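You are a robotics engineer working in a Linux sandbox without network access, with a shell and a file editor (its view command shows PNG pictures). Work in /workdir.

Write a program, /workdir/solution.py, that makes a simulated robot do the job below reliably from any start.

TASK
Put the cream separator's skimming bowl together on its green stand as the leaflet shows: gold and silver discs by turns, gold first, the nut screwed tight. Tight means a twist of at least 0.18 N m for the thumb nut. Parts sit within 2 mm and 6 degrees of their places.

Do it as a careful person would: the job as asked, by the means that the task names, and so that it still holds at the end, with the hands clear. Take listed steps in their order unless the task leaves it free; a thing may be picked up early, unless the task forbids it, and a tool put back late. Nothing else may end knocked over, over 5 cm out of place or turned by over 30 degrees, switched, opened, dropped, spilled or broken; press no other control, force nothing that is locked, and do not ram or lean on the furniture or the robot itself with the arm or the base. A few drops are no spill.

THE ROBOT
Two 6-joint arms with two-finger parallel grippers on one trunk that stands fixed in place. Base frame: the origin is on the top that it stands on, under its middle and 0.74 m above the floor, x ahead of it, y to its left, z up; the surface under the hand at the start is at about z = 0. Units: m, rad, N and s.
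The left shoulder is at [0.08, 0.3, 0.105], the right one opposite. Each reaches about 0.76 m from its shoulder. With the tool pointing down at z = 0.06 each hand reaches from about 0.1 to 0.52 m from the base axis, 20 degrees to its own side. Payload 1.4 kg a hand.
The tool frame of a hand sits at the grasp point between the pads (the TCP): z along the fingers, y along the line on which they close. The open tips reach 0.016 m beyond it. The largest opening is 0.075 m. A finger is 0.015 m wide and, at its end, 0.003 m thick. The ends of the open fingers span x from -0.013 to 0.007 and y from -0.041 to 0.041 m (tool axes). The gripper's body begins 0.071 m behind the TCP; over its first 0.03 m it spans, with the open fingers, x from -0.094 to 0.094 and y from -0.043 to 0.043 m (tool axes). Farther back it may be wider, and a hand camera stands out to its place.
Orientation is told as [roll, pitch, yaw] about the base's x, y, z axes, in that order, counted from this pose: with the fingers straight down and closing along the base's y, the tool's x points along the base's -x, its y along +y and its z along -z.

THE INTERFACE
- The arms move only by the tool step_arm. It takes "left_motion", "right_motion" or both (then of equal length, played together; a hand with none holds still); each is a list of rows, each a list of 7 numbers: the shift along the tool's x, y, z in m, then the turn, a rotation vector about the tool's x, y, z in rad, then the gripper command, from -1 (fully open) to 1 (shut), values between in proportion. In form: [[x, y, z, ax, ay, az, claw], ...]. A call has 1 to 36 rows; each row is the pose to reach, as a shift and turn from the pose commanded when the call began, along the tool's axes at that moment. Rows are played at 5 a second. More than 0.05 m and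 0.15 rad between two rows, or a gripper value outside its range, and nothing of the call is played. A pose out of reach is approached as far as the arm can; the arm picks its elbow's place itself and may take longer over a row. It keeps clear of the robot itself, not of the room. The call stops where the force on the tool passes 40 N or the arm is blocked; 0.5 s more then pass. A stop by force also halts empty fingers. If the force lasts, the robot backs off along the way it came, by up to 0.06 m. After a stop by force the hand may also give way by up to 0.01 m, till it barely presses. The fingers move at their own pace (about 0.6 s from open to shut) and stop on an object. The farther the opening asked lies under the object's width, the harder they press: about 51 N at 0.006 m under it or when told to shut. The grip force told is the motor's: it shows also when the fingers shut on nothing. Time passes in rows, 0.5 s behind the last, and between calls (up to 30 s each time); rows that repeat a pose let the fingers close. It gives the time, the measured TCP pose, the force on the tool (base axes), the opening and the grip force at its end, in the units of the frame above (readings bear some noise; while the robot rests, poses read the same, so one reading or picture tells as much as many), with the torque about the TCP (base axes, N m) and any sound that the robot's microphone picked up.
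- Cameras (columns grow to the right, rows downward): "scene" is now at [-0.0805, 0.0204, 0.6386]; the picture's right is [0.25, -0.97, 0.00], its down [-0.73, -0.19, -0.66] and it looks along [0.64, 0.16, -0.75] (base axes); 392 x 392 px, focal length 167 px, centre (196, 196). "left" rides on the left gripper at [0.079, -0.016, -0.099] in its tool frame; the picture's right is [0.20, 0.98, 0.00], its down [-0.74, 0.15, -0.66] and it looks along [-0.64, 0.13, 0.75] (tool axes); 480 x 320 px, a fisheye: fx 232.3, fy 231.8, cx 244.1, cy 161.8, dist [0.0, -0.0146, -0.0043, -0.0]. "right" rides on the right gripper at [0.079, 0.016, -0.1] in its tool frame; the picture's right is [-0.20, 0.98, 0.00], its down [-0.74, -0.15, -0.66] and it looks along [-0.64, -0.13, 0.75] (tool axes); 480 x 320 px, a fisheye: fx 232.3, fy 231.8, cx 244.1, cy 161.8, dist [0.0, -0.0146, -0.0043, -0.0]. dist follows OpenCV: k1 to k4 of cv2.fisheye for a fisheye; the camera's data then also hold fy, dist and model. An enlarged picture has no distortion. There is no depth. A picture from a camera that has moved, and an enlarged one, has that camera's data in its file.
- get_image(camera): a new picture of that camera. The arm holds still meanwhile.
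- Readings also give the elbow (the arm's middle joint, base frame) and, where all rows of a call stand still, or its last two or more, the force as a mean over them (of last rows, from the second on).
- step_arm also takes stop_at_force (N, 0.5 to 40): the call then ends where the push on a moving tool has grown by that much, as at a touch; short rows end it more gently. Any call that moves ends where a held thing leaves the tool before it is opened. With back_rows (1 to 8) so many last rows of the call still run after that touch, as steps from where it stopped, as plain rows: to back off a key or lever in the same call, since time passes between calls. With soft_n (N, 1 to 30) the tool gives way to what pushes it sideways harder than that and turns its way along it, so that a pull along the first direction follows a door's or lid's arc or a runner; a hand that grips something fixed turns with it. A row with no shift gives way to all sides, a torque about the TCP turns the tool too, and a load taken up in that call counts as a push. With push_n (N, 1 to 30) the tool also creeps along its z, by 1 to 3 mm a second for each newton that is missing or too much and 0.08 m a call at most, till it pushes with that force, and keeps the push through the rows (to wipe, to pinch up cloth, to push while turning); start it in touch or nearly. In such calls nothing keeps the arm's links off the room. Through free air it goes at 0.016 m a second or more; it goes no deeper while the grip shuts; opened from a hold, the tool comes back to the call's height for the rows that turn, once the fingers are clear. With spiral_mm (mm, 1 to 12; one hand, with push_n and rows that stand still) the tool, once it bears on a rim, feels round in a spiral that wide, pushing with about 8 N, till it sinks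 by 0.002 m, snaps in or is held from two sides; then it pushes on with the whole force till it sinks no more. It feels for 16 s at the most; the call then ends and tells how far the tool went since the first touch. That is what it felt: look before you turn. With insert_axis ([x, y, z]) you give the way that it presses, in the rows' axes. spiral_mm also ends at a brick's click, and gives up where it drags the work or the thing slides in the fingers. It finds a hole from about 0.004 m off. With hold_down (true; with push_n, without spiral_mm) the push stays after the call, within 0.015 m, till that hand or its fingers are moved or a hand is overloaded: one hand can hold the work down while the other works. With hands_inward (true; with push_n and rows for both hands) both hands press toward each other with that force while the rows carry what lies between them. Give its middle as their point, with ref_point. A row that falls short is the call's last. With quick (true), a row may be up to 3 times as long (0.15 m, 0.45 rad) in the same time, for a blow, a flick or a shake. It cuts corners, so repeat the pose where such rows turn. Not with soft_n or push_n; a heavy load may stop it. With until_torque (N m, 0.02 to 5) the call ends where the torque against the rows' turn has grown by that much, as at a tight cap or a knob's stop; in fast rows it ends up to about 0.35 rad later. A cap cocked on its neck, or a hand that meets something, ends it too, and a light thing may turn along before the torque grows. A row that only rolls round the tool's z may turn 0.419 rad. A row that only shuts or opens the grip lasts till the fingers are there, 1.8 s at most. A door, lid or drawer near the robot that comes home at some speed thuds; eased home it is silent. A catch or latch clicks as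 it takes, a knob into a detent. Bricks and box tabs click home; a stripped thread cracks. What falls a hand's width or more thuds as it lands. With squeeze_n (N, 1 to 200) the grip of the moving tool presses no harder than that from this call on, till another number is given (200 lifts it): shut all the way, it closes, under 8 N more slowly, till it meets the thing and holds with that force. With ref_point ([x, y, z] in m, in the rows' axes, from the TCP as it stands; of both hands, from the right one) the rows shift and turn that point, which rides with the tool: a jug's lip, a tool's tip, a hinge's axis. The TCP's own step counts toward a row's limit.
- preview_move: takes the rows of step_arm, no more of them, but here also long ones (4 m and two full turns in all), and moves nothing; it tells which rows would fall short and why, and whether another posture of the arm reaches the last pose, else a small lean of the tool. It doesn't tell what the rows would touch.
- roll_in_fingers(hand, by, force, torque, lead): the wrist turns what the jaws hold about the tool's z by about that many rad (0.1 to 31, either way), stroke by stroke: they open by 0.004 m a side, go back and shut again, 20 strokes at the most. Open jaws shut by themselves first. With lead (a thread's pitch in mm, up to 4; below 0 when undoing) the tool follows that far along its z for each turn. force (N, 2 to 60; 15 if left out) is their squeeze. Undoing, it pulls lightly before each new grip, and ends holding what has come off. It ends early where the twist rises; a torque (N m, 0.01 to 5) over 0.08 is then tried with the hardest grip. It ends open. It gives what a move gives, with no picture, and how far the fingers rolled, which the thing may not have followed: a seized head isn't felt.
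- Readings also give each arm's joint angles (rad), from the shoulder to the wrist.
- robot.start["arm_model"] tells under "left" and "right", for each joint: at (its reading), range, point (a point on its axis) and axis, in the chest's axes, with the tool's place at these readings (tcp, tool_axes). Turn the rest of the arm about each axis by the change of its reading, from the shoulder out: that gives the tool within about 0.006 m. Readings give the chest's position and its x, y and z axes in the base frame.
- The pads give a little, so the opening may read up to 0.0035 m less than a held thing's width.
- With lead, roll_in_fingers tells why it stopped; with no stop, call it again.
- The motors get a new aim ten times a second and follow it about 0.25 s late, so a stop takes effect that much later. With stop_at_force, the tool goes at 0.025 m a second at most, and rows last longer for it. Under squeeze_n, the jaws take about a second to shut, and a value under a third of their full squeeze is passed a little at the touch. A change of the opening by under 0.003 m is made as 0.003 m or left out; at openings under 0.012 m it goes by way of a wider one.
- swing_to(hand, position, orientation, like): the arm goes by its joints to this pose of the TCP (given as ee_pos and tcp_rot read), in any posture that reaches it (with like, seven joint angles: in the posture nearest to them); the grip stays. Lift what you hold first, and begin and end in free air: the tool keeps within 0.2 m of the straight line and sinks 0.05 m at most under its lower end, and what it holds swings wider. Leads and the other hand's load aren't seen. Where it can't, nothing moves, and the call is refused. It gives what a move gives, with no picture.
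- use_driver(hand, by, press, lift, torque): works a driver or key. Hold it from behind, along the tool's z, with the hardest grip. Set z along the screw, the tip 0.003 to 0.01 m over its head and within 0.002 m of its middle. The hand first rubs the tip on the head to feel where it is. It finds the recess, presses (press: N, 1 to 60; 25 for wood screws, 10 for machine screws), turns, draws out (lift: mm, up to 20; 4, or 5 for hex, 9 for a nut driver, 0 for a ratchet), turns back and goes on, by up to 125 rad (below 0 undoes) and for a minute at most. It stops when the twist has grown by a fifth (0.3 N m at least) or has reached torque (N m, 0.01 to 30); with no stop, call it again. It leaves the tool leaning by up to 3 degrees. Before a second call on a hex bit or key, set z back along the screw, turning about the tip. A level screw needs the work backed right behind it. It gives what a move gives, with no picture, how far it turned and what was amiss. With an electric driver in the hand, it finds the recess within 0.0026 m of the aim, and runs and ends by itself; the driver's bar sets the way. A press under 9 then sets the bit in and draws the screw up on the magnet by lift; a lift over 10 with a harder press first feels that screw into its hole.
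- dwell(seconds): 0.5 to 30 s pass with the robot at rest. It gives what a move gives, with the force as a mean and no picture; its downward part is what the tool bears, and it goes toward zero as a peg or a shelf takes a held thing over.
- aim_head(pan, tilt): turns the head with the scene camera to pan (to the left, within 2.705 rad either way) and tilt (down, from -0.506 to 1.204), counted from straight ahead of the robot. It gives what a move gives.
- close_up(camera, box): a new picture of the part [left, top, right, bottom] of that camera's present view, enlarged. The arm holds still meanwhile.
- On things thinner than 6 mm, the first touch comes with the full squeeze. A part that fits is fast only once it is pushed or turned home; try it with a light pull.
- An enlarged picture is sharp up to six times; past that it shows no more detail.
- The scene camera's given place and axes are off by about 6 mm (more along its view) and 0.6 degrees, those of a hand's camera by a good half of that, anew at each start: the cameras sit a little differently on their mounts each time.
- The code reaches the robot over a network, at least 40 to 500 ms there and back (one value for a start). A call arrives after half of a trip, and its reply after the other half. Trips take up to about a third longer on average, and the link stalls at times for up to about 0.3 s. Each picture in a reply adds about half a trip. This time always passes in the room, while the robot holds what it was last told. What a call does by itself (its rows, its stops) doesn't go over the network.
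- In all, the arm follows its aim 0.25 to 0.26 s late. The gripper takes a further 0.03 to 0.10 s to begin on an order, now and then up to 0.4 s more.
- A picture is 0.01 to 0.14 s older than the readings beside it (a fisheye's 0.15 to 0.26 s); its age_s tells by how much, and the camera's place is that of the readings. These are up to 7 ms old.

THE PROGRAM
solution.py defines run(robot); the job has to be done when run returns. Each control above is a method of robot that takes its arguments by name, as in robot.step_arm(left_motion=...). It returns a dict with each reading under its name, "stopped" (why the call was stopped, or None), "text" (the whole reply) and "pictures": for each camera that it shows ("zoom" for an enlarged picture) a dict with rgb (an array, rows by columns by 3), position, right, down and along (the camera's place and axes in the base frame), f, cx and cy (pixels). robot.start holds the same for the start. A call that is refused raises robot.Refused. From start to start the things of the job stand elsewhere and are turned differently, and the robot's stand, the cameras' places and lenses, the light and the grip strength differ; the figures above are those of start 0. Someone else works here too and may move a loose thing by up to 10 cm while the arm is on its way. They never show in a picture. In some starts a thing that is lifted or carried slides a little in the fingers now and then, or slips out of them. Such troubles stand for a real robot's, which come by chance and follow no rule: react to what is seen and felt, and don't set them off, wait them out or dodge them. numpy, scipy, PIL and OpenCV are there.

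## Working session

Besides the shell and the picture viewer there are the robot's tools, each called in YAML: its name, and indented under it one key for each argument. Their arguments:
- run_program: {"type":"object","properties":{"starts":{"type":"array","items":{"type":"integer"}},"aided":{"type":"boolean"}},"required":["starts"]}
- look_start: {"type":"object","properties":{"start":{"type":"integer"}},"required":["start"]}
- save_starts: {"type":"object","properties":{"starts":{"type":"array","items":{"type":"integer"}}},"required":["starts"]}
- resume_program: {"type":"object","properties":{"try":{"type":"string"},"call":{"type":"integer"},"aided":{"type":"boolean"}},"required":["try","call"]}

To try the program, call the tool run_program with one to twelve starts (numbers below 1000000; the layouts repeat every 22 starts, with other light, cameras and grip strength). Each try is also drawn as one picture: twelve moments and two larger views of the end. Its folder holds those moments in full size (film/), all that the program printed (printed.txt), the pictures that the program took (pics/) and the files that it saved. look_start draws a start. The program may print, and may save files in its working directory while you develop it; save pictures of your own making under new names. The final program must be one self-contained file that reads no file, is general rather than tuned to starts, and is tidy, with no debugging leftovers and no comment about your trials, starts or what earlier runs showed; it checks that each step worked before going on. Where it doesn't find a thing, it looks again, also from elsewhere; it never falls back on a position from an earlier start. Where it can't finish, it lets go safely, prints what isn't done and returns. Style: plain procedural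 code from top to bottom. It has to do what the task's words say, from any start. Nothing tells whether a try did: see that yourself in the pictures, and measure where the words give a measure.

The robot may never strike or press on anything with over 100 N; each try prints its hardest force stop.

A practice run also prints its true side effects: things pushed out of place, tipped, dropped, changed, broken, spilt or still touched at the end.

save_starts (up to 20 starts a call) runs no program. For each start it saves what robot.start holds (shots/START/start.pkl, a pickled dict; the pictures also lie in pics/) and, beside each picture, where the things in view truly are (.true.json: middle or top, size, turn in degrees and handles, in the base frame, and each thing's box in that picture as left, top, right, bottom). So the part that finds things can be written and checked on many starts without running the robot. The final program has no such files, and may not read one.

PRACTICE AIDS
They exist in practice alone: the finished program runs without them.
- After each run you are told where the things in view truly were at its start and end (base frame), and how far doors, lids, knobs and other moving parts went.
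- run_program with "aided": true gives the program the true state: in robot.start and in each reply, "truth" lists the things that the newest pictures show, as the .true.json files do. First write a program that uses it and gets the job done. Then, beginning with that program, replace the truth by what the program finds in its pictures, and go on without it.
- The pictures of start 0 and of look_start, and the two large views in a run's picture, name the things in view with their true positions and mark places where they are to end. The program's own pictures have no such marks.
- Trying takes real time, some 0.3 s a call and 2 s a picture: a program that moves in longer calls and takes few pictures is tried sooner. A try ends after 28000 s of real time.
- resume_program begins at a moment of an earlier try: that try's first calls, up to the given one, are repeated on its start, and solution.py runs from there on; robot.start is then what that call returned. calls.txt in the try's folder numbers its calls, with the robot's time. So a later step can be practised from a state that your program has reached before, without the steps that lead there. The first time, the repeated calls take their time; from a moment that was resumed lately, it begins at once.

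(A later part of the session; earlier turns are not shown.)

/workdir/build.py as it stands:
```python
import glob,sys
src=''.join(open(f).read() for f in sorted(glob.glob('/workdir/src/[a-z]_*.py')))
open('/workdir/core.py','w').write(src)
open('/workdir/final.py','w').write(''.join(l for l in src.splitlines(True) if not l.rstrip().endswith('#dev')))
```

```bash
cd /workdir && cat src/f_plan.py
```

```text
# ---------------------------------------------------------------- planning grips

# How each kind of part is gripped: its width there, the opening to come down with, the top of the gripped band, the
# heights that the fingertips may take (the best first), how far its middle lies aside of the fingers, the tool's leans
# in degrees, and the squeeze. The ring is pinched by its wall, leaning far so that the inner finger passes the spindle.
LEANS = (10, 15, 20, 25, 30, 35, 40, 45, 50)
GRIPS = {
    "ring": {"width": 0.0047, "opening": 0.02, "band": 0.005, "tips": (0.0005,), "aside": (-0.02965, 0.02965),
             "leans": (40, 45), "squeeze": 15},
    "distributor": {"width": 0.021, "opening": 0.042, "band": 0.05, "tips": (0.018, 0.03), "aside": (0,),
                    "leans": LEANS, "squeeze": 25},
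    "disc": {"width": 0.054, "opening": 0.065, "band": 0.0015, "tips": (-0.0075, -0.005, -0.003, -0.0015, 0.0), "aside": (0,),
             "leans": LEANS, "squeeze": 20},
    "divider": {"width": 0.027, "opening": 0.045, "band": 0.028, "tips": (0.016,), "aside": (0,),
                "leans": LEANS, "squeeze": 20},
    "hood": {"width": 0.063, "opening": 0.075, "band": 0.036, "tips": (0.014, 0.022), "aside": (0,),
             "leans": LEANS, "squeeze": 30},
    "nut": {"width": 0.0294, "opening": 0.045, "band": 0.012, "tips": (0.003,), "aside": (0,),
            "leans": LEANS, "squeeze": 20},
}
OVER_SPINDLE = SPINDLE_TOP + 0.009

# A fallen part is gripped across its foot, with this point of the tool, and passed to the other hand at this place.
PAD = np.array([-0.001, 0, 0.008])
MEETING = np.array([0.3, 0, 0.23])


def hand_points(opening, width):
    """Points on the fingers, open and closed, on the gripper's body and on its camera, in the tool's frame."""
    fingers = finger_points(opening)
    points = [fingers.reshape(-1, 3), (fingers[:, :, :2] + fingers[:, :, 2:]).reshape(-1, 3) / 2,
              finger_points(width)[:, :2].reshape(-1, 3)]
    points.append([(x, y, z) for x in (-0.09, -0.04, 0.012) for y in (-0.045, 0, 0.045) for z in (-0.071, -0.13)])
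    points.append([(x, y, z) for x in (0.06, 0.08, 0.098) for y in (-0.033, -0.011, 0.011, 0.033) for z in (-0.085, -0.12)])
    return np.vstack(points)


def solid(points):
    """The planes that bound these points."""
    return np.unique(ConvexHull(points).equations.round(5), axis=0)


def block_points(block):
    """The corners of a block that stands on the table."""
    corners = np.array([(x, y, z) for x in (-0.5, 0.5) for y in (-0.5, 0.5) for z in (-1, 1)]) * block["size"]
    return corners @ turn_about(2, block["yaw"]).T + [*block["middle"], 0]


def ground_solid(block):
    """A surface that the fingertips may touch but not enter: touching it counts as being well clear."""
    planes = solid(block_points(block))
    top = planes[:, 2] > 0.5
    planes[top] = 3 * planes[top] + [0, 0, 0, 0.004]
    return planes[planes[:, 2] > -0.5]


def clearance(scene, body, poses, part, grip):
    """How far the hand stays in each pose from everything round the body, bar the part that it takes or holds."""
    hand = hand_points(grip["opening"], grip["width"])
    points = np.array([carried(pose, hand) for pose in poses])
    near = [thing for thing in scene["parts"] + scene["pegs"] if thing is not part and apart(thing, body) < 0.19]
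    near += [scene["stand"]] * bool(apart(scene["stand"], body) > 0.03)
    solids = [np.array([[0, 0, 3, 0.004]])] + [ground_solid(block) for block in scene["blocks"]]
    solids += [solid(corners) for corners in scene["walls"] + [surface_points(thing) for thing in near]]
    gaps = [(points @ planes[:, :3].T + planes[:, 3]).max(axis=-1) for planes in solids]
    gaps.append(np.maximum(room_at(scene, points) - 0.005, points[..., 2] - WALL_HEIGHT))
    return np.min(gaps, axis=0).min(axis=-1)


def heading(yaw):
    return np.array([np.cos(yaw), np.sin(yaw), 0])


def top_grip(kind, toward, lean, tips, aside):
    """A grip from the part's top side. A grip holds the tool's pose in a frame on the part's axis, and where that
    frame's x points toward."""
    depth, axes = GRIPS[kind]["band"] - tips, tool_axes(0, lean)
    ahead = min(0.004, depth * (1 / np.tan(lean) - np.tan(lean)) / 2)
    return dict(GRIPS[kind], tool=make_pose([-ahead, -aside, tips] - axes @ CORNER, axes), toward=toward, aside=aside,
                at_foot=False, press=0.003 * (kind == "disc" and tips > -0.004))


def foot_grip(part, axes):
    """A grip across the part's foot, with the tool as nearly along these axes as that allows."""
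    toward, width = np.cross(axes[:, 1], part["axis"]), 2 * radius_of(part)
    along = axes[:, 2] @ frame_about(part["axis"], toward)
    axes, band = tool_axes(0, np.arctan2(along[0], -along[2])), 0.007 if part["kind"] in ("hood", "nut") else 0.001
    return {"tool": make_pose(UP * band - axes @ PAD, axes), "toward": toward, "aside": 0, "at_foot": True, "press": 0,
            "width": width, "opening": min(WIDEST, width + 0.013), "squeeze": 40}


def grip_pose(part, grip):
    return make_pose(part["foot"], frame_about(part["axis"], grip["toward"])) @ grip["tool"]


def in_hand(pose, body, part, grip):
    """The body as a hand holds it that has this pose, with the part of the scene that it is and the grip on it."""
    return dict(moved(np.linalg.inv(pose), body), source=part, grip=grip)


def placing_pose(held, stand, yaw, height):
    """The tool's pose that has the held part in line with the spindle, with its foot at this height."""
    forward = -np.cross([0, 1, 0], held["axis"])
    axes = frame_about(stand["axis"], heading(yaw)) @ frame_about(held["axis"], -forward).T
    return make_pose(stand["foot"] + stand["axis"] * height - axes @ held["foot"], axes)


def plan_placing(arm, scene, held, lowest):
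    """The best yaw to put a held part on with, and how good it is; below zero where there is none."""
    stand = scene["stand"]
    outward = outward_yaw(arm, stand["foot"])
    yaws = outward + np.radians(np.arange(-45, 46, 15))
    room = np.array([min(joint_room(arm, placing_pose(held, stand, yaw, height)) for height in (OVER_SPINDLE + 0.007, lowest))
                     for yaw in yaws])
    clear = clearance(scene, stand, [placing_pose(held, stand, yaw, lowest) for yaw in yaws], held["source"], held["grip"])
    merit = np.minimum(np.minimum((room - 0.03) / 0.1, (clear - 0.003) / 0.008), 1)
    merit += np.clip(room, 0, 0.5) - 0.05 * np.abs(yaws - outward)
    return yaws[merit.argmax()], merit.max()


def turning_range(arm, stand, held):
    """The lowest and the highest yaw that the hand can turn the held nut to."""
    outward = outward_yaw(arm, stand["foot"])
    yaws = [yaw for yaw in outward + np.radians(np.arange(-80, 81, 5))
            if all(joint_room(arm, placing_pose(held, stand, yaw, height)) > 0.1 for height in (0.106, 0.12))]
    return min(yaws, default=outward), max(yaws, default=outward)


def grip_merit(arm, scene, part, grip, lowest):
    """How well a grip from the top side serves to put the part on; below zero where it does not."""
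    held = in_hand(grip_pose(part, grip), part, part, grip)
    merit = plan_placing(arm, scene, held, lowest)[1]
    if merit < 0 or part["kind"] != "nut":
        return merit
    return merit + np.ptp(turning_range(arm, scene["stand"], held))


def top_grips(arm, scene, part, yaws, lowest):
    """The grips for an upright part, each with its yaw and its merit."""
    kind, rules, choices = part["kind"], GRIPS[part["kind"]], []
    heights = rules["tips"] if apart(part, scene["stand"]) > 0.03 else rules["tips"][-1:]
    for lean, aside in itertools.product(np.radians(rules["leans"]), rules["aside"]):
        merit = grip_merit(arm, scene, part, top_grip(kind, heading(0), lean, heights[0], aside), lowest)
        for yaw, (rank, tips) in itertools.product(yaws, enumerate(heights if merit >= 0 else ())):
            choices.append((top_grip(kind, heading(yaw), lean, tips, aside), yaw, merit + (lean if aside else -lean) - 0.2 * rank))
    return choices


def foot_grips(part, yaws):
    """The grips for a fallen part, each with its yaw and its merit."""
    askew = [abs(heading(yaw + np.pi / 2) @ part["axis"]) for yaw in yaws]
    return [(foot_grip(part, tool_axes(yaw, lean)), yaw, -abs(lean - 0.35) - off)
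            for yaw, off in zip(yaws, askew) for lean in np.radians(range(0, 41, 10)) if off < 0.3]


def plan_grip(arm, scene, part, lowest):
    """This hand's best grip on the part, and how good it is."""
    outward, grips, merits = outward_yaw(arm, part["foot"]), [], []
    yaws = outward + np.radians(np.arange(-100, 101, 10))
    failed = [yaw for hand, yaw in failures_with(scene, part) if hand == arm["hand"]]
    for grip, yaw, merit in foot_grips(part, yaws) if is_fallen(part) else top_grips(arm, scene, part, yaws, lowest):
        pose = grip_pose(part, grip)
        room = min(joint_room(arm, pose), joint_room(arm, shifted(pose, 0.06 * UP)))
        tried = sum(0.2 + 0.4 * (abs(yaw - old) < 0.4) for old in failed)
        if room > 0.04:
            grips.append(dict(grip, yaw=yaw))
            merits.append(merit + min(room / 0.15, 1) - 0.15 * abs(yaw - outward) - tried)
    if not grips:
        return None, -np.inf
    clear = clearance(scene, part, [grip_pose(part, grip) for grip in grips], part, grips[0])
    merits = merits + np.minimum(clear - 0.004, 0) / 0.002
    return grips[merits.argmax()], merits.max()


def plan_meeting(giver, taker, scene, lowest):
    """The pose in which one hand offers its fallen part, and the grip for the other, a quarter turn from the first."""
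    held, plans = giver["held"], []
    kind, upright = held["kind"], dict(held["source"], axis=UP)
    tips = GRIPS[kind]["tips"][0]
    lean = max(np.radians([20, 25, 30, 35, 40]),
               key=lambda lean: grip_merit(taker, scene, upright, top_grip(kind, heading(0), lean, tips, 0), lowest) - lean)
    to_tool = np.linalg.inv(make_pose(held["foot"], frame_about(held["axis"], [0, 1, 0])))
    for angles in itertools.product(range(0, 360, 20), range(20, 101, 20), range(0, 360, 20)):
        frame = make_pose(MEETING, Rotation.from_euler("ZYZ", angles, degrees=True).as_matrix())
        room = joint_room(giver, frame @ to_tool)
        for side in (-1, 1) if room > 0.1 else ():
            grip = top_grip(kind, side * frame[:3, 0], lean, tips, 0)
            pose = grip_pose(make_body(kind, MEETING, frame[:3, 2]), grip)
            plans.append((min(room, *(joint_room(taker, shifted(pose, frame[:3, 2] * back)) for back in (0, 0.1))), frame @ to_tool, grip))
    return max(plans, key=lambda plan: plan[0])[1:]
```

```bash
cd /workdir && cat src/g_steps.py src/h_run.py
```

```text
# ---------------------------------------------------------------- taking a part and putting it on

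# How each kind of part goes on: the heights at which it is lined up, each with the miss allowed there, the height of
# its hole, the height by which that is threaded, and how far over its seat it is let go.
FITS = {
    "ring": {"stops": ((OVER_SPINDLE, 0.006), (0.053, 0.001)), "hole": 0.0, "threaded": None, "drop": 0.006},
    "distributor": {"stops": ((OVER_SPINDLE, 0.0015),), "hole": 0.013, "threaded": 0.098, "drop": 0.005},
    "disc": {"stops": ((OVER_SPINDLE, 0.005), (0.094, 0.0018)), "hole": 0.014, "threaded": None, "drop": 0.01},
    "divider": {"stops": ((OVER_SPINDLE, 0.005), (0.096, 0.0015)), "hole": 0.014, "threaded": None, "drop": 0.003},
    "hood": {"stops": ((OVER_SPINDLE, 0.004), (0.085, 0.0012)), "hole": 0.06, "threaded": None, "drop": -0.002},
    "nut": {"stops": ((OVER_SPINDLE - 0.002, 0.0012),), "hole": 0.0, "threaded": None, "drop": 0.0},
}


def assembly(stand, placed):
    """The stand with what shows of the parts that are on it, as one body."""
    kinds, gap = [kind for kind, _ in placed], [(np.nan, np.nan, 0)]
    shown = placed[kinds.index("hood"):] if "hood" in kinds else placed[1:-1][:1] + placed[-1:]
    shape = list(PROFILES["stand"])
    for kind, height in shown:
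        shape += gap + [(r, z + height * 1e3, weight) for r, z, weight in PROFILES[kind]]
    discs = [height * 1e3 for kind, height in placed if kind in ("disc", "divider")]
    if len(discs) > 1 and "hood" not in kinds:
        shape += gap + [(0, discs[0], 0), (26.9, discs[0], 0), (26.9, discs[-1], 0), (0, discs[-1], 0)]
    return dict(stand, shape=shape)


def holds(arm):
    """Whether the fingers are closed on something as wide as the part that they should hold."""
    width = arm["held"]["grip"]["width"]
    return max(0.0015, width - 0.0045) < arm["width"] < width + 0.002 and arm["force"] > 5


def check_hold(arm):
    require(holds(arm), f"the {arm['held']['kind']} is not between the fingers")


def shut(robot, arm, squeeze):
    set_fingers(robot, arm, 0.0, squeeze_n=squeeze)
    if not holds(arm):
        set_fingers(robot, arm, 0.0)
    trace("shut", arm)  #dev
    check_hold(arm)


def grasp(robot, arm, part, found, grip):
    """Shuts the fingers on the part where it was found, which centres it between them."""
    arm["held"] = in_hand(tool_pose(arm), found, part, grip)
    arm["held"]["foot"][1] = grip["aside"]
    shut(robot, arm, grip["squeeze"])


def sight_part(robot, arm, scene, part, guess, reach):
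    """Finds the part with the hand's camera, and gives its pose."""
    view = look(robot, arm, [guess], 12 + reach * 1500)
    found = find_body(view, guess, (), reach, ANY_TILT) if reach > 0.01 else find_nearby(view, guess, ())
    others = [dict(other, foot=other["foot"] + found["foot"] - part["foot"]) for other in scene["parts"] + scene["pegs"]
              if other is not part and 0.02 < apart(other, part) < 0.1]
    found = best_fit([found, fit_body(view, found, others, 2.5)])
    trace("sight", arm, view, [found], guess=guess)  #dev
    require(found["score"] > 0.55 and metal_of(view, found) == part["metal"], f"the {part['kind']} is not where it was")
    return learn_offsets(arm, found, (*part["foot"][:2], part["foot"][2] if tilt_of(part) == 0 else None))


def take(robot, arm, scene, part, grip):
    """Comes down on the part and grips it."""
    top = SPINDLE_TOP if apart(part, scene["stand"]) < 0.03 else surface_points(part)[:, 2].max() + 0.018
    hover = max(0.045, top - carried(grip_pose(part, grip), CORNER)[2])
    arm["opening"] = grip["opening"]
    found, over = part, TRAVEL_HEIGHT
    # An arm whose readings have not been corrected yet looks from higher up first.
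    for height in [hover + 0.045] * (not arm["sightings"]) + [hover]:
        travel(robot, arm, raised(arm, shifted(grip_pose(found, grip), UP * height), 0.0), over)
        found, over = sight_part(robot, arm, scene, part, found, 0.03 if arm["sightings"] else 0.04), 0.0
    require(np.linalg.norm(found["axis"] - part["axis"]) < 0.2, f"the {part['kind']} does not lie as it did")
    above, near = (shifted(grip_pose(found, grip), UP * height) for height in (hover, 0.012))
    settle_at(robot, arm, near, [raised(arm, pose, 0.0) for pose in [above] + upright_line(above, near, 0.02)[:-1]])
    for looks_left in (3, 2, 1, 0):
        found = sight_part(robot, arm, scene, part, found, 0.006)
        goal = grip_pose(found, grip)
        miss = (goal - tool_pose(arm))[:2, 3]
        trace("miss", arm, miss=miss * 1e3, roll=step_between(goal, tool_pose(arm))[3:] * 1e3)  #dev
        if np.linalg.norm(miss) < 0.002 or not looks_left:
            break
        settle_at(robot, arm, shifted(goal, UP * 0.012))
    move(robot, arm, upright_line(tool_pose(arm), shifted(goal, -UP * grip["press"]), 0.006))
    trace("down", arm, err=step_between(goal, tool_pose(arm)) * 1e3)  #dev
    grasp(robot, arm, part, found, grip)


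def withdraw(robot, arm):
    """Opens the fingers in free air, draws them straight back and takes the arm aside."""
    arm["held"], here = None, tool_pose(arm)
    set_fingers(robot, arm, min(WIDEST, arm["width"] + 0.015))
    move(robot, arm, [shifted(here, -0.05 * here[:3, 2])], 0.02)
    park(robot, arm)


def hand_over(robot, giver, taker, scene, lowest):
    """Holds a fallen part up with its top toward the other hand, which takes hold of it."""
    rise(robot, giver, 0.04)
    pose, grip = plan_meeting(giver, taker, scene, lowest)
    travel(robot, giver, pose, 0.2)
    check_hold(giver)
    part = found = moved(tool_pose(giver), giver["held"])
    taker["opening"], taker["lag"] = grip["opening"], USUAL_LAG
    try:
        for back, reach in ((0.1, 0.04), (0.06, 0.015), (0.012, 0.006)):
            settle_at(robot, taker, shifted(grip_pose(found, grip), found["axis"] * back))
            found = sight_part(robot, taker, scene, part, found, reach)
        move(robot, taker, [grip_pose(found, grip)], 0.006)
        trace("down", taker, err=step_between(grip_pose(found, grip), tool_pose(taker)) * 1e3)  #dev
        grasp(robot, taker, part["source"], found, grip)
    except Trouble:
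        withdraw(robot, taker)
        raise


def sight_both(robot, arm, scene):
    """Finds the held part and the stand in one picture, and gives both."""
    kind, reach = arm["held"]["kind"], 0.008 if arm["stand"]["sighted"] else 0.03
    check_hold(arm)
    guess = assembly(arm["stand"], scene["placed"])
    view = look(robot, arm, [moved(tool_pose(arm), arm["held"]), guess], 6 + reach * 700)
    part = find_nearby(view, moved(tool_pose(arm), arm["held"]), [guess])
    stand = find_body(view, guess, [part], reach, tilt=0.05)
    if stand["score"] < 0.55:
        stand = best_fit([stand, find_body(view, guess, [part], 0.03, tilt=0.05)])
    trace("both", arm, view, [part, stand], guess=guess)  #dev
    require(part["score"] > 0.42, f"the {kind} is not to be seen in the fingers")
    arm["held"], arm["stand"]["sighted"] = moved(np.linalg.inv(tool_pose(arm)), part), False
    require(stand["score"] > 0.42, "the stand is not where it was")
    stand = learn_offsets(arm, stand, (*scene["stand"]["foot"][:2], 0.0))
    return moved(tool_pose(arm), arm["held"]), stand


def line_up(robot, arm, scene, yaw, height, tolerance):
    """Brings the held part in line with the spindle at this height."""
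    hole = FITS[arm["held"]["kind"]]["hole"]
    for looks in range(8):
        part, stand = sight_both(robot, arm, scene)
        meeting = min(height + hole, SPINDLE_TOP)
        arm["stand"] = dict(stand, foot=stand["foot"] + (stand["axis"] - UP) * meeting, axis=UP, sighted=True)
        miss = part["foot"] + (part["axis"] - UP) * hole - arm["stand"]["foot"]
        trace("line up", arm, miss=miss * 1e3, tilt=np.degrees(part["axis"][:2]), foot=arm["held"]["foot"] * 1e3)  #dev
        slack = 1 + 0.2 * max(0, looks - 2)
        if np.linalg.norm(miss[:2]) < tolerance * slack and tilt_of(part) < 0.035 * slack:
            return
        goal = placing_pose(arm["held"], arm["stand"], yaw, height)
        require(joint_room(arm, shifted(goal, 0.007 * UP)) > 0, f"the {part['kind']} has turned in the fingers")
        settle_at(robot, arm, goal)
    raise Trouble(f"the {part['kind']} does not come in line with the spindle")


def bring(robot, arm, scene, lowest):
    """Lifts the held part, carries it to the spindle and lines it up; gives the yaw that it goes on with."""
    rise(robot, arm, 0.04)
    check_hold(arm)
    yaw, _ = plan_placing(arm, scene, arm["held"], lowest)
    for height, tolerance in FITS[arm["held"]["kind"]]["stops"]:
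        goal = placing_pose(arm["held"], arm["stand"], yaw, height)
        if height > SPINDLE_TOP:
            goal = raised(arm, goal, goal[2, 3] + (0.002 if arm["stand"]["sighted"] else 0.012))
            travel(robot, arm, goal, goal[2, 3])
        else:
            settle_at(robot, arm, goal, upright_line(tool_pose(arm), goal, 0.012)[:-1])
        line_up(robot, arm, scene, yaw, height, tolerance)
    return yaw


def lower(robot, arm, yaw, height, stride):
    """Takes the held part straight down to this height; where it bears on an edge, feels round for the way in."""
    goal = placing_pose(arm["held"], arm["stand"], yaw, height)
    move(robot, arm, upright_line(tool_pose(arm), goal, stride))
    trace("lowered", arm, err=(tool_pose(arm) - goal)[:3, 3] * 1e3)  #dev
    for radius in (0.003, 0.006):
        if tool_pose(arm)[2, 3] > goal[2, 3] + 0.005:
            circle = [shifted(goal, radius * np.array([np.cos(a), np.sin(a), 0])) for a in np.linspace(0, 2 * np.pi, 9)]
            move(robot, arm, circle + [goal])
            trace("wiggled", arm, err=(tool_pose(arm) - goal)[:3, 3] * 1e3)  #dev
    require(tool_pose(arm)[2, 3] < goal[2, 3] + 0.012, f"the {arm['held']['kind']} does not go down")


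def let_go(robot, arm):
    set_fingers(robot, arm, min(WIDEST, arm["held"]["grip"]["width"] + 0.01))
    arm["held"] = None
    rise(robot, arm, 0.04)


def put_on(robot, arm, scene, seat):
    """Takes the held part down the spindle, to its seat or a little over it."""
    rules = FITS[arm["held"]["kind"]]
    yaw = bring(robot, arm, scene, seat + rules["drop"])
    if rules["threaded"]:
        lower(robot, arm, yaw, rules["threaded"], 0.005)
    lower(robot, arm, yaw, seat + rules["drop"], 0.007)


def sight_on_stand(robot, arm, scene, kind, height):
    """Finds a part at about this height on the stand; gives its pose over the stand's foot, and its metal."""
    stand = assembly(arm["stand"], scene["placed"])
    view = look(robot, arm, [stand, make_body(kind, stand["foot"] + UP * height)], 12)
    both = find_body(view, assembly(arm["stand"], scene["placed"] + [(kind, height)]), (), 0.008, tilt=0.05)
    part = make_body(kind, both["foot"] + both["axis"] * height, both["axis"])
    stand = refine_body(view, dict(stand, foot=both["foot"], axis=both["axis"]), [part], 0.002, 0.02)
    part = refine_body(view, part, [stand])
    if part["score"] < 0.55:
        guesses = [dict(part, foot=stand["foot"] + stand["axis"] * z) for z in np.arange(height, SPINDLE_TOP, 0.015)]
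        part = best_fit([part] + [find_body(view, guess, [stand], 0.012, ANY_TILT) for guess in guesses])
    to_stand = np.linalg.inv(make_pose(stand["foot"], frame_about(stand["axis"], [1, 0, 0])))
    found = moved(to_stand, part)
    if kind == "nut":
        # The distance of so small a part is uncertain; the spindle that it is on tells it.
        ray = unit(found["foot"] + UP * 0.007 - carried(to_stand, view["eye"]))
        found["foot"] = found["foot"] - ray * np.clip(found["foot"][:2] @ ray[:2] / (ray[:2] @ ray[:2]), -0.005, 0.005)
    trace("on stand", arm, view, [part, stand], foot=(found["foot"] - UP * height) * 1e3, tilt=np.degrees(found["axis"][:2]), metal=str(metal_of(view, part)))  #dev
    return dict(found, metal=metal_of(view, part))


def is_seated(found, metal, seat):
    return found["score"] > 0.5 and found["metal"] == metal and tilt_of(found) < 0.08 and np.linalg.norm(found["foot"] - UP * seat) < 0.0023


# ---------------------------------------------------------------- screwing the nut on

# A light grip, which slips before it does harm; the rise in torque that ends a stroke; the most that the wrist reads
# on a nut that runs freely; and the reading that the nut is tightened to: the 0.18 N m asked for, the wrist's friction
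# and a good margin.
LIGHT_GRIP = 0.0265
RUNNING_TORQUE = 0.2
FREE_READING = 0.15
TIGHT_READING = 0.5


def yaw_of(arm):
    pose = tool_pose(arm)
    return np.arctan2(-pose[0, 1], pose[1, 1])


def swing(robot, arm, start, end, height, wait=0, **options):
    """After waiting some rows for the fingers, swings the hand about the spindle; tells whether the torque ended that."""
    yaws = [start] * wait + list(np.linspace(start, end, int(abs(end - start) / 0.26) + 2)[1:])
    return move(robot, arm, [placing_pose(arm["held"], arm["stand"], yaw, height) for yaw in yaws], 0.1, quick=True, **options)


def start_nut(robot, arm, scene, seat):
    """Sets the held nut on the spindle's tip and gives it a first turn."""
    yaw = bring(robot, arm, scene, seat)
    move(robot, arm, upright_line(tool_pose(arm), placing_pose(arm["held"], arm["stand"], yaw, THREAD_TOP - 0.005), 0.005))
    require(is_seated(sight_on_stand(robot, arm, scene, "nut", THREAD_TOP), None, THREAD_TOP), "the nut does not sit on the thread")
    swing(robot, arm, yaw, turning_range(arm, arm["stand"], arm["held"])[0], THREAD_TOP - 0.004, until_torque=RUNNING_TORQUE)


def run_down(robot, arm, scene, height, seat):
    """Turns the nut down the thread stroke by stroke, looking how far it has come, and tightens it on its seat."""
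    (low, high), stops = turning_range(arm, arm["stand"], arm["held"]), 0
    for stroke in range(int(16 * np.pi / max(high - low, 0.5)) + 6):
        arm["opening"] = 0.05
        swing(robot, arm, yaw_of(arm), high, height, 1, squeeze_n=200)
        arm["opening"] = LIGHT_GRIP
        stopped = swing(robot, arm, high, low, height - 0.001, 2, until_torque=RUNNING_TORQUE)
        check_hold(arm)
        height = max(seat, height - THREAD_PITCH * (high - yaw_of(arm)) / (2 * np.pi))
        trace("stroke", arm, height=height * 1e3, yaw=np.degrees(yaw_of(arm)), nut=robot.nut())  #dev
        if stopped or stroke % 5 == 2 or height == seat:
            nut = sight_on_stand(robot, arm, scene, "nut", height)
            height = nut["foot"][2] if nut["score"] > 0.5 else height
        if height < seat + (0.0012 if stopped else 0.0001) and tighten(robot, arm, (low + high) / 2, seat):
            return
        stops = stops + 1 if stopped and yaw_of(arm) > high - 0.6 else 0
        require(stops < 4, "the nut jams on the thread")
    raise Trouble("the nut does not run down")


def tighten(robot, arm, middle, seat):
    """Turns the nut on in small steps with the hardest grip, till it stands the full torque; False if it runs freely."""
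    for _ in range(5):
        yaw, arm["opening"] = middle + 0.35, 0.05
        swing(robot, arm, yaw_of(arm), yaw, seat, 1)
        shut(robot, arm, 200)
        torque, firm = 0.0, 0
        while firm < 2 and yaw > middle - 0.45:
            yaw -= np.clip((TIGHT_READING - torque) / 6 + 0.01, 0.01, 0.08)
            move(robot, arm, [placing_pose(arm["held"], arm["stand"], yaw, seat)])
            torque = arm["torque"]
            firm += torque > TIGHT_READING
            trace("tighten", arm, aim=np.degrees(yaw), yaw=np.degrees(yaw_of(arm)), nut=robot.nut())  #dev
        if firm or torque < FREE_READING:
            return firm > 0
    raise Trouble("the nut does not come tight")


# ---------------------------------------------------------------- the job

def free_spot(arm, scene):
    """The tool's pose that stands the held part on the nearest free, level spot."""
    held, choices = arm["held"], []
    things = [thing for thing in scene["parts"] if thing is not held["source"]] + scene["pegs"] + [scene["stand"]]
    for x, y in itertools.product(np.arange(0.2, 0.5, 0.02), np.arange(-0.34, 0.35, 0.02)):
        spot = resting(scene, make_body(held["kind"], [x, y, 0]))
        free = min([abs(beyond(block, spot["foot"][:2])) for block in scene["blocks"]] + [room_at(scene, spot["foot"]) - 0.03]
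                   + [apart(thing, spot) - radius_of(thing) - 0.01 for thing in things]) - radius_of(held)
        goal = placing_pose(held, spot, outward_yaw(arm, spot["foot"]), -0.001)
        room = min(joint_room(arm, goal), joint_room(arm, shifted(goal, UP * 0.05)))
        choices.append((min(free / 0.03, room / 0.2, 1) - np.linalg.norm((goal - tool_pose(arm))[:2, 3]), goal))
    return max(choices, key=lambda choice: choice[0])[1]


def set_down(robot, arm, scene):
    """Puts the held part down; one that is held by its foot goes back to where it lay."""
    held = arm["held"]
    goal = grip_pose(held["source"], held["grip"]) if held["grip"]["at_foot"] else free_spot(arm, scene)
    travel(robot, arm, shifted(goal, UP * 0.04), OVER_SPINDLE + 0.04)
    move(robot, arm, upright_line(tool_pose(arm), goal, 0.006))
    let_go(robot, arm)


def over_stand(arm):
    """The height of the held part if it is on the spindle or over it, else None."""
    part = moved(tool_pose(arm), arm["held"])
    return part["foot"][2] if apart(part, arm["stand"]) < 0.03 else None


def free_hand(robot, arms, arm, scene):
    """Leaves the hand empty and above the work, whatever it was doing. A nut that is on its thread stays there."""
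    if arm["held"] is not None and holds(arm):
        height = over_stand(arm)
        if height is None or arm["held"]["kind"] != "nut" or height > THREAD_TOP - 0.001:
            rise(robot, arm, 0.02 if height is None else max(0.0, OVER_SPINDLE + 0.005 - height))
            if not arm["stand"]["sighted"]:
                survey(robot, arms, scene)
            set_down(robot, arm, scene)
            return
    arm["held"] = None
    if tool_pose(arm)[2, 3] < TRAVEL_HEIGHT:
        set_fingers(robot, arm, min(WIDEST, max(arm["opening"], arm["width"] + 0.012)))
        rise(robot, arm, 0.04)


def inspect(robot, arm, scene, kind, seat):
    """Looks at the stand afresh, from a little to one side."""
    yaw = outward_yaw(arm, arm["stand"]["foot"]) + 0.3 * SIDE[arm["hand"]]
    arm["opening"] = WIDEST
    travel(robot, arm, raised(arm, make_pose(arm["stand"]["foot"] + UP * OVER_SPINDLE, tool_axes(yaw, 0.3)), 0.0))
    return sight_on_stand(robot, arm, scene, kind, seat)


def find_parts(robot, arms, scene, kind, metal):
    """The parts of this sort; where none is known, looks with the head and then with the hands."""
    if not alike(scene["parts"], kind, metal):
        survey(robot, arms, scene)
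    if not alike(scene["parts"], kind, metal):
        search_from_above(robot, arms, scene, kind, metal)
    require(alike(scene["parts"], kind, metal), f"no {metal + ' ' if metal else ''}{kind} is to be found")
    return alike(scene["parts"], kind, metal)


def choose(arms, scene, parts, seat):
    """The part that is best to take, with the hand and the grip for it; a hand that is at work already is preferred."""
    kind = parts[0]["kind"]
    plans = [(*plan_grip(arm, scene, part, seat + FITS[kind]["drop"]), arm, part) for part in parts for arm in arms]
    grip, merit, arm, part = max(plans, key=lambda plan: plan[1] + 0.2 * (tool_pose(plan[2])[0, 3] > 0.3))
    trace("PART", arm, kind=f"{kind} {part['metal']}", foot=part["foot"] * 1e3, tilt=np.degrees(tilt_of(part)), grip=np.r_[np.degrees([grip["yaw"], np.arctan2(grip["tool"][0, 2], -grip["tool"][2, 2])]), carried(grip["tool"], CORNER)[2] * 1e3, grip["aside"] * 1e3] if grip else 0, merit=merit)  #dev
    require(grip, f"the {kind} is out of reach")
    return arm, part, grip


def fit_part(robot, arm, scene, part, seat):
    """Puts the held part on; screws the nut tight."""
    if part["kind"] != "nut":
        put_on(robot, arm, scene, seat)
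    elif apart(part, scene["stand"]) < 0.01:
        run_down(robot, arm, scene, part["foot"][2], seat)
    else:
        start_nut(robot, arm, scene, seat)
        run_down(robot, arm, scene, THREAD_TOP, seat)
    let_go(robot, arm)


def again(action, *arguments):
    """Does something that a mishap may cut short, beginning anew up to twice."""
    for tries_left in (2, 1, 0):
        try:
            return action(*arguments)
        except Trouble as trouble:
            trace("TROUBLE", text=f"in {action.__name__}: {trouble}")  #dev
            require(tries_left, str(trouble))


def do_step(robot, arms, scene, kind, metal, seat):
    """Gets one part onto its seat; after a mishap, looks where it has got to and tries anew."""
    astray = []
    for _ in range(7):
        arm, part, grip = choose(arms, scene, astray or again(find_parts, robot, arms, scene, kind, metal), seat)
        keep((scene, arms))  #dev
        other = arms[arm is arms[0]]
        again(park, robot, other)
        attempt = (part, arm["hand"], grip["yaw"])
        try:
            take(robot, arm, scene, part, grip)
            if grip["at_foot"]:
                hand_over(robot, arm, other, scene, seat + FITS[kind]["drop"])
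                arm, other = other, arm
                again(withdraw, robot, other)
            fit_part(robot, arm, scene, part, seat)
            found, finished = sight_on_stand(robot, arm, scene, kind, seat), True
        except Trouble as trouble:
            print(f"Trying again: {trouble}")
            trace("TROUBLE", arm, text=str(trouble))  #dev
            near_stand = apart({"foot": tool_pose(arm)[:3, 3]}, arm["stand"]) < 0.1
            again(free_hand, robot, arms, arm, scene)
            found, finished = {"score": 0.0} if near_stand or astray else None, False
        if found and not is_seated(found, metal, seat):
            found = again(inspect, robot, arm, scene, kind, seat)
        if found and is_seated(found, metal, seat) and (finished or kind != "nut"):
            scene["parts"] = [thing for thing in scene["parts"] if thing is not part]
            return
        scene["failures"].append(attempt)
        on_stand = found and found["score"] > LEAST_SCORE[kind] and found["metal"] == metal and found["foot"][2] > seat - 0.002
        astray = [dict(found, foot=found["foot"] + scene["stand"]["foot"])] if on_stand else []
        scene["parts"] = [thing for thing in scene["parts"] if astray and thing is not part]
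    raise Trouble(f"the {kind} does not go on")


def run(robot):
    arms, scene = [make_arm(robot, hand) for hand in SIDE], {"placed": [], "parts": [], "failures": []}
    try:
        for arm in arms:
            again(calibrate_camera, robot, arm)
            again(park, robot, arm)
        for kind, metal, seat in STEPS:
            do_step(robot, arms, scene, kind, metal, seat)
            scene["placed"].append((kind, seat))
        print("The bowl is together and its nut is tight.")
    except (Trouble, robot.Refused) as trouble:
        print(f"Stopped: {trouble}. Not done:", ", ".join(kind for kind, _, _ in STEPS[len(scene["placed"]):]))
    for arm in arms:
        try:
            again(free_hand, robot, arms, arm, scene)
            again(park, robot, arm)
        except Trouble as trouble:
            print(f"The {arm['hand']} hand could not be taken aside: {trouble}")
```

```bash
cd /workdir && cat devtools.py && cat tmp/sol_dev.py && cat tmp/sv3.py && cat tmp/pl.py && cat tmp/ed.py && cat lg.sh && ls runs | tail -40
```

```text
import json,glob,pickle,time
import numpy as np, cv2
import core
from core import *
KIND={'plain disc':'disc','studded disc':'disc','dividing disc':'divider','distributor':'distributor','bowl hood':'hood','thumb nut':'nut','rubber ring':'ring','bowl stand':'stand'}
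def truth_of(s):
    T={}
    for f in glob.glob(f'/workdir/shots/{s}/pics/*.true.json'):
        j=json.load(open(f));j=j['things'] if isinstance(j,dict) else j
        for o in j: T[(o['name'],tuple(o['centre']))]=o
    return list(T.values())
PEGS={'disc board':[(x,y) for x in(-.09,0,.09) for y in(-.045,.045)],'hood board':[(x,.086) for x in(-.09,0,.09)]}
def scene_from_truth(T):
    S=dict(parts=[],pegs=[],blocks=[],walls=[])
    for o in T:
        if o['name'] in PEGS:
            a=np.radians(o['yaw']+90);R=turn_about(2,a);c=np.array([*o['centre'][:2],BOARD_TOP])
            S['blocks'].append(dict(middle=c[:2],yaw=a,size=np.array([o['size'][1],o['size'][0],BOARD_TOP])))
            S['pegs']+=[make_body('peg',c+R@[*p,0]) for p in PEGS[o['name']]]
            if o['name']=='hood board':
                for y in(-.016,.008): S['blocks'].append(dict(middle=(c+R@[-.09,y,0])[:2],yaw=a,size=np.array([.085,.006,.017])))
    boards=[b for b in S['blocks'] if b['size'][0]>.2]
    for o in T:
        if o['name']=='bowl stand':
            S['stand']=make_body('stand',[*o['centre'][:2],0]);S['blocks'].append(dict(middle=np.array(o['centre'][:2]),yaw=np.radians(o['yaw']),size=np.array([.15,.11,.01])))
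        elif o['name'] in KIND:
            k=KIND[o['name']];H=max(p[1] for p in PROFILES[k])*1e-3;c=np.array(o['centre']);ax=UP
            if o['tilt']>2:
                best=None
                for b in boards:
                    R=turn_about(2,b['yaw'])[:2,:2];l=(c[:2]-b['middle'])@R;e=np.abs(l)-b['size'][:2]/2
                    d=np.sign(l)*(np.maximum(e,0) if (e>0).all() else (e==e.max()))
                    if best is None or abs(e.max())<best[0]: best=abs(e.max()),unit(R@d)
                t=np.radians(o['tilt']);ax=np.array([*(best[1]*np.sin(t)),np.cos(t)])
            b=make_body(k,c-ax*H/2,ax);b['colour']={'plain disc':'silver','studded disc':'gold'}.get(o['name']);b['name']=o['name']
            low=b['foot'][2]-PROFILES[k][1][0]*1e-3*np.sin(tilt_of(b));lv=np.array([0,.008,.017 if k=='ring' else .018])
            b['foot'][2]+=lv[np.abs(lv-low).argmin()]-low
            S['parts'].append(b)
    return S
def draw(view,bodies,scale=2):
    im=cv2.resize(view["rgb"],None,fx=scale,fy=scale,interpolation=cv2.INTER_CUBIC)
    for b in bodies:
        for u in edges_in_view(view,b,[o for o in bodies if o is not b],2.5)[1]:
            cv2.circle(im,tuple(int(round(x)) for x in ((u+.5)*scale-.5)*16),16,(0,255,255),-1,cv2.LINE_AA,4)
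    cv2.putText(im,' '.join('%.2f'%b.get('score',0) for b in bodies),(5,30),0,1.1,(255,0,255),3)
    return im
def montage(ims,cols,path,size=None):
    size=size or max(i.shape[0] for i in ims)
    ims=[cv2.resize(i,(size,size),interpolation=cv2.INTER_AREA) for i in ims]
    ims+=[ims[0]*0]*(-len(ims)%cols)
    cv2.imwrite(path,np.vstack([np.hstack(ims[k:k+cols]) for k in range(0,len(ims),cols)])[...,::-1])

class Spy:
    """logs every call"""
    def __init__(s,robot):
        s.r=robot;s.start=robot.start;s.Refused=robot.Refused;s.calls=[];s.views=[];s.n=0;s.last=robot.start;s.truth=robot.start.get('truth');s.pic=None
        s.f=open('log.txt','w');core.trace=s.trace;core.snap=s.snap;core.keep=s.keep;s.t0=time.process_time()
    def __getattr__(s,name):
        def call(**k):
            r=getattr(s.r,name)(**k);s.n+=1
            s.calls.append((name,k,{a:b for a,b in r.items() if a!='pictures'}))
            if 'clock' in r and name!='close_up': s.last=r
            if r.get('truth'): s.truth=r['truth']
            if r.get('stopped'): s.say('STOPPED',r['stopped'])
            if 'out of reach' in r['text'] and name!='preview_move': s.say('REACH',[l for l in r['text'].splitlines() if 'out of reach' in l])
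            extra=[l for l in r['text'].splitlines() if not l.startswith(('clock','left','right','chest','head','pictures','truth','zoom')) and l.strip()]
            if extra and name!='close_up': s.say('TEXT',' | '.join(extra)[:300])
            return r
        return call
    def say(s,*a): print(f"[{s.n} {s.last.get('clock')}]",*a,file=s.f,flush=True)
    def trace(s,tag,arm=None,view=None,bodies=(),guess=None,**k):
        o=[tag]
        if tag in('PART','TROUBLE'): s.save(False)
        if arm:
            h=arm['hand'];o+=[h[0].upper()]
            if view is None:
                o+=['w%.1f g%.0f'%(arm['width']*1e3,arm['force']),'F',s.last.get(h+'_contact_force'),'lag',np.round((arm['aim']-pose_at(h,arm['joints']))[:3,3]*1e3,1)]
        for b in bodies if tag!='parts' or len(bodies)!=14 else ():o+=[b['kind'],'%.2f'%b.get('score',0)]
        if guess is not None: o+=['d',np.round((bodies[-1]['foot']-guess['foot'])*1e3,1),'ax',np.round(np.degrees(bodies[-1]['axis'][:2]),1)]
        for a,b in k.items(): o+=[a,np.round(b,1) if not isinstance(b,str) else b]
        if view is not None:
            o.insert(0,f'v{len(s.views)}')
            s.views.append(dict(tag=tag,n=s.n,view={a:view[a] for a in('rgb','f','centre','eye','axes')},bodies=[{a:c for a,c in b.items() if a not in('source','info')} for b in bodies],guess=guess,truth=s.truth,arm=arm and {a:arm[a] for a in('hand','joints','offsets','mount','aim','width')}))
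        s.say(*o)
    def snap(s,robot,arm,bodies,tag):
        if getattr(s,'snaps',True): s.trace(tag,arm,look(robot,arm,bodies),bodies)
    def nut(s):
        t={o['name']:o for o in s.truth or []};n=t.get('thumb nut',{});return str((n.get('foot_top_z'),n.get('yaw'),s.last.get('left_wrist_torque',[0]*3)[2],s.last.get('right_wrist_torque',[0]*3)[2]))
    def keep(s,state):
        pickle.dump(state,open(f'state{s.n}.pkl','wb'));s.say('STATE')
    def save(s,end=True):
        if not end: return
        s.say('cpu',round(time.process_time()-s.t0,1))
        pickle.dump(dict(calls=s.calls,views=s.views),open('log.pkl','wb'))
def review(e):
    v=e['view'];w=make_view(dict(rgb=v['rgb'],f=v['f'],cx=v['centre'][0]+.5,cy=v['centre'][1]+.5),make_pose(v['eye'],v['axes']));return w
def which_layout(robot):
    p=[o['centre'][:2] for o in robot.start['truth'] if o['name']=='bowl stand'][0]
    return min(range(20),key=lambda s:np.linalg.norm(np.array([o['centre'][:2] for o in truth_of(s) if o['name']=='bowl stand'][0])-p))

def pic_calls(run):
    calls=[l.split() for l in open(f'/workdir/runs/{run}/calls.txt')]
    cu=[int(c[0]) for c in calls if c[3]=='close_up']
    files=sorted(glob.glob(f'/workdir/runs/{run}/pics/*_zoom.png'))
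    return dict(zip(cu,files))
def load_pic(f):
    j=json.load(open(f[:-3]+'json'));j={k:np.array(v) if isinstance(v,list) else v for k,v in j.items()};j['rgb']=cv2.imread(f)[...,::-1].copy();return j
class Replay:
    """serves the close-ups of an earlier try from a call on"""
    def __init__(s,run,call):
        s.m=pic_calls(run);s.todo=[c for c in s.m if c>=call]
        s.start=dict(pictures={c:load_pic(f'/workdir/runs/{run}/pics/000_{c}.png') for c in('scene','left','right')})
    def aim_head(s,**k): pass
    def close_up(s,**k): return dict(pictures=dict(zoom=load_pic(s.m[s.todo.pop(0)])))
def pano(run,call): return head_view(Replay(run,call),TABLE_MIDDLE)
def hand_view(run,call):
    p=load_pic(pic_calls(run)[call]);return make_view(p,camera_pose(p))
import sys; sys.path.insert(0,'/workdir')
from devtools import *
import traceback
def run(robot):
    spy=Spy(robot)
    try: core.run(spy)
    except Exception: spy.say(traceback.format_exc())
    spy.save()
import sys;sys.path.insert(0,'/workdir')
from devtools import *
from multiprocessing import Pool
core.trace=lambda *a,**k:0
P=pickle.load(open('tmp/panos.pkl','rb'))
def job(a):
    s,call,n=a
    cv2.setNumThreads(1)
    v=review(P[s]) if call is None else pano(s,call);placed=[(k,z) for k,_,z in STEPS[:n]]
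    t=time.time();S=find_furnishings(v,placed)
    if S is None: return f'{a} none',None
    S.update(parts=[],placed=placed,failures=[]);S['parts']=parts_in_view(v,S)
    o=f'{a} t{time.time()-t:.0f} n{len(S["parts"])} wall {[np.round(w[:2,:2]*1e3).astype(int).tolist() for w in S["walls"]]} '+' '.join(f"{(p['metal'] or p['kind'])[:3]}{'!' if is_fallen(p) else ''}{p['score']*100:.0f}" for p in S['parts'])
    if call is None:
        T=scene_from_truth(truth_of(s%22));d0=S["stand"]["foot"]-T["stand"]["foot"]
        for b in S['parts']:
            q=min(T['parts'],key=lambda q:apart(q,b));d=(b['foot']-q['foot']-d0)*1e3;e=np.degrees(np.linalg.norm(b['axis']-q['axis']))
            if q['kind']!=b['kind'] or q['colour']!=b['metal'] or abs(d[2])>1.5 or e>4 or np.linalg.norm(d)>14: o+=f"\n   BAD {b['kind']} {np.round(d)} {e:.0f}"
    return o,S
if __name__=='__main__':
    J=[(s,None,0) for s in P]+[(f'022_start{s}',10,0) for s in(20,21,24,27)]+[('022_start20',c,9) for c in(168,188,199,211,225)]+[('022_start21',43,1),('022_start21',128,5),('022_start21',179,7),('022_start21',232,9)]
    with Pool(2) as p: R=p.map(job,J)
    print('\n'.join(r[0] for r in R));pickle.dump(dict(zip(J,[r[1] for r in R])),open('tmp/scenes.pkl','wb'))
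import sys;sys.path.insert(0,'/workdir')
from devtools import *
import core
from multiprocessing import Pool
core.trace=lambda *a,**k:0
class R: pass
def job(s):
    r=R();r.start=pickle.load(open(f'shots/{s}/start.pkl','rb'));arms=[make_arm(r,h) for h in SIDE]
    S=scene_from_truth(truth_of(s));S.update(failures=[],placed=[])
    room=np.ones(MAP_PLACES.shape[:2],np.uint8)
    for o in truth_of(s):
        if o['name']=='wash pan' or 'leaflet' in o['name']: room[beyond(dict(middle=np.array(o['centre'][:2]),yaw=np.radians(o['yaw']),size=np.array(o['size'])),MAP_PLACES)<0]=0
    S['room']=np.minimum(cv2.distanceTransform(room,cv2.DIST_L2,5)*MAP_CELL,1)
    for p in S['parts']:p['metal']=p['colour']
    o=[]
    for kind,metal,seat in STEPS:
        plans=[(*plan_grip(a,S,p,seat+FITS[kind]['drop']),a,p) for p in parts_like(S,kind,metal) for a in arms]
        if not plans: o.append(f'{kind[:3]}:none');continue
        g,m,a,p=max(plans,key=lambda x:x[1]);S['parts']=[q for q in S['parts'] if q is not p]
        if m<1 or kind=='nut' and m<3.5 or kind=='ring' and m<3: o.append(f"{kind[:4]}:{a['hand'][0]}{m:.1f}/{np.degrees(g[1]):.0f}")
    return f"{s} stand {S['stand']['foot'][:2].round(2)} "+' '.join(o)
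if __name__=='__main__':
    with Pool(2) as p: print('\n'.join(p.map(job,range(20))))
def sub(p,*pairs):
    p='/workdir/src/'+p;s=open(p).read()
    for a,b in pairs:
        assert s.count(a)==1,(p,a,s.count(a))
        s=s.replace(a,b)
    open(p,'w').write(s)
#!/bin/bash
# lg.sh run [grep pattern]
grep -v -E "STATE|TEXT stopped" runs/$1/log.txt | grep -E "${2:-.}" | sed -E 's/ F \[[^]]*\]//; s/  +/ /g; s/\[ /[/g; s/ \]/]/g' | cut -c1-${3:-170}
008_start0
008_start2
009_start2
009_start4
010_start2
010_start7
011_start2
012_start2
012_start7
013_start1
013_start10
013_start11
013_start12
013_start15
013_start2
013_start4
013_start5
013_start6
013_start7
013_start8
013_start9
014_start12
014_start9
015_start2
016_start2
017_start1
017_start15
018_start2
019_start30
019_start34
020_start44
020_start53
021_start25
021_start40
021_start48
021_start51
022_start20
022_start21
022_start24
022_start27
```

```bash
cd /workdir && python build.py && time python tmp/sv3.py 2>&1 | cut -c1-220
```

```text
(1, None, 0) t15 n13 wall [[[478, -165], [478, 255]]] div84 nut82 hoo76 gol75 gol75 rin75 gol74 gol73 sil73 sil72 dis72 sil71 sil62
(2, None, 0) t15 n12 wall [[[542, -161], [542, 259]]] div84 nut82 rin79 sil76 sil76 gol76 sil76 sil75 gol72 gol71 gol71 dis64
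(4, None, 0) t13 n13 wall [[[530, -165], [530, 255]]] div89 nut89 rin81 hoo78 sil78 gol77 sil77 gol76 sil76 gol75 gol75 sil75 dis69
(5, None, 0) t13 n13 wall [[[526, -167], [526, 253]]] div85 rin79 gol79 gol79 nut78 sil78 sil77 sil77 hoo75 sil75 gol73 dis71 gol71
(6, None, 0) t13 n13 wall [[[519, -166], [512, 254]]] nut77 hoo76 sil75 gol75 div75 rin74 sil73 sil72 gol72 gol72 sil71 dis70 gol69
(7, None, 0) t14 n13 wall [[[508, -83], [508, 337]]] div85 nut80 rin78 dis76 sil76 sil75 gol74 gol73 gol72 gol71 sil70 hoo70 sil70
   BAD disc [ 1. -1. -0.] 5
(8, None, 0) t14 n13 wall [[[538, -216], [530, 204]]] div84 nut83 rin78 gol77 sil75 hoo75 sil74 sil73 sil72 gol71 gol70 gol63 dis63
(9, None, 0) t12 n12 wall [[[514, -169], [514, 251]]] nut88 div87 rin84 gol78 sil78 gol78 sil76 sil76 gol74 gol72 sil68 dis66
(10, None, 0) t14 n13 wall [[[523, -199], [508, 221]]] nut89 div87 gol79 rin79 gol79 gol78 sil77 gol77 dis76 sil75 sil75 hoo74 sil74
   BAD disc [-1. -1. -0.] 5
(11, None, 0) t13 n13 wall [[[527, -187], [512, 233]]] nut83 div82 rin78 sil75 sil75 hoo73 sil72 sil72 gol71 gol70 gol70 gol69 dis63
(12, None, 0) t13 n13 wall [[[508, -175], [508, 245]]] nut87 div85 gol78 hoo77 sil77 rin77 gol74 gol73 dis73 sil72 sil72 gol66 sil63
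   BAD disc [ 5. -7.  0.] 8
(15, None, 0) t15 n13 wall [[[520, -155], [520, 265]]] div84 rin81 nut80 hoo77 sil76 sil75 gol74 gol73 gol72 gol70 sil67 sil66 dis65
   BAD hood [ 0. -2.  0.] 4
(30, None, 0) t14 n13 wall [[[539, -212], [525, 207]]] div82 nut77 sil77 sil76 sil76 sil75 rin75 gol74 gol72 hoo72 gol72 gol72 dis71
   BAD disc [-2. -4.  1.] 7
(34, None, 0) t14 n13 wall [[[508, -180], [494, 240]]] div87 nut82 rin77 gol76 sil76 sil75 hoo75 sil75 gol74 gol73 dis73 gol67 sil63
   BAD disc [  2. -11.   0.] 9
('022_start20', 10, 0) t13 n13 wall [[[522, -161], [522, 259]]] nut88 div87 hoo82 rin79 sil76 sil76 gol76 sil75 gol73 gol72 gol71 dis68 sil66
('022_start21', 10, 0) t14 n13 wall [[[516, -167], [516, 253]]] div85 nut81 hoo75 gol75 sil75 rin75 sil74 sil74 gol72 gol72 gol71 dis65 sil64
('022_start24', 10, 0) t15 n13 wall [[[506, -179], [506, 241]]] nut85 div84 sil77 gol77 rin76 sil75 sil75 gol73 hoo72 gol72 sil71 gol70 dis64
('022_start27', 10, 0) t15 n13 wall [[[535, -185], [520, 235]]] div84 nut80 gol78 gol77 rin77 sil77 gol75 hoo74 sil74 sil73 sil73 dis72 gol70
('022_start20', 168, 9) t8 n4 wall [[[522, -161], [522, 259]]] nut87 div87 hoo80 sil68
('022_start20', 188, 9) t8 n4 wall [[[522, -161], [522, 259]]] nut87 div87 hoo80 sil!79
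('022_start20', 199, 9) t9 n4 wall [[[545, -165], [523, 254]]] div86 nut85 hoo80 sil!79
('022_start20', 211, 9) t8 n4 wall [[[545, -163], [523, 256]]] nut88 div87 hoo80 sil!79
('022_start20', 225, 9) t8 n4 wall [[[545, -163], [523, 256]]] nut88 div86 hoo79 sil!79
('022_start21', 43, 1) t17 n12 wall [[[516, -167], [516, 253]]] div84 nut81 gol76 hoo76 sil75 sil74 sil73 gol72 gol72 gol71 dis65 sil65
('022_start21', 128, 5) t10 n8 wall [[[516, -167], [516, 253]]] div84 nut82 hoo77 gol75 sil75 gol72 sil71 sil63
('022_start21', 179, 7) t8 n6 wall [[[516, -167], [516, 253]]] div84 nut81 hoo76 gol76 sil65 sil64
('022_start21', 232, 9) t7 n4 wall [[[516, -167], [516, 253]]] div84 nut81 hoo77 sil64
real	3m0.310s
user	5m30.696s
sys	0m2.035s
```

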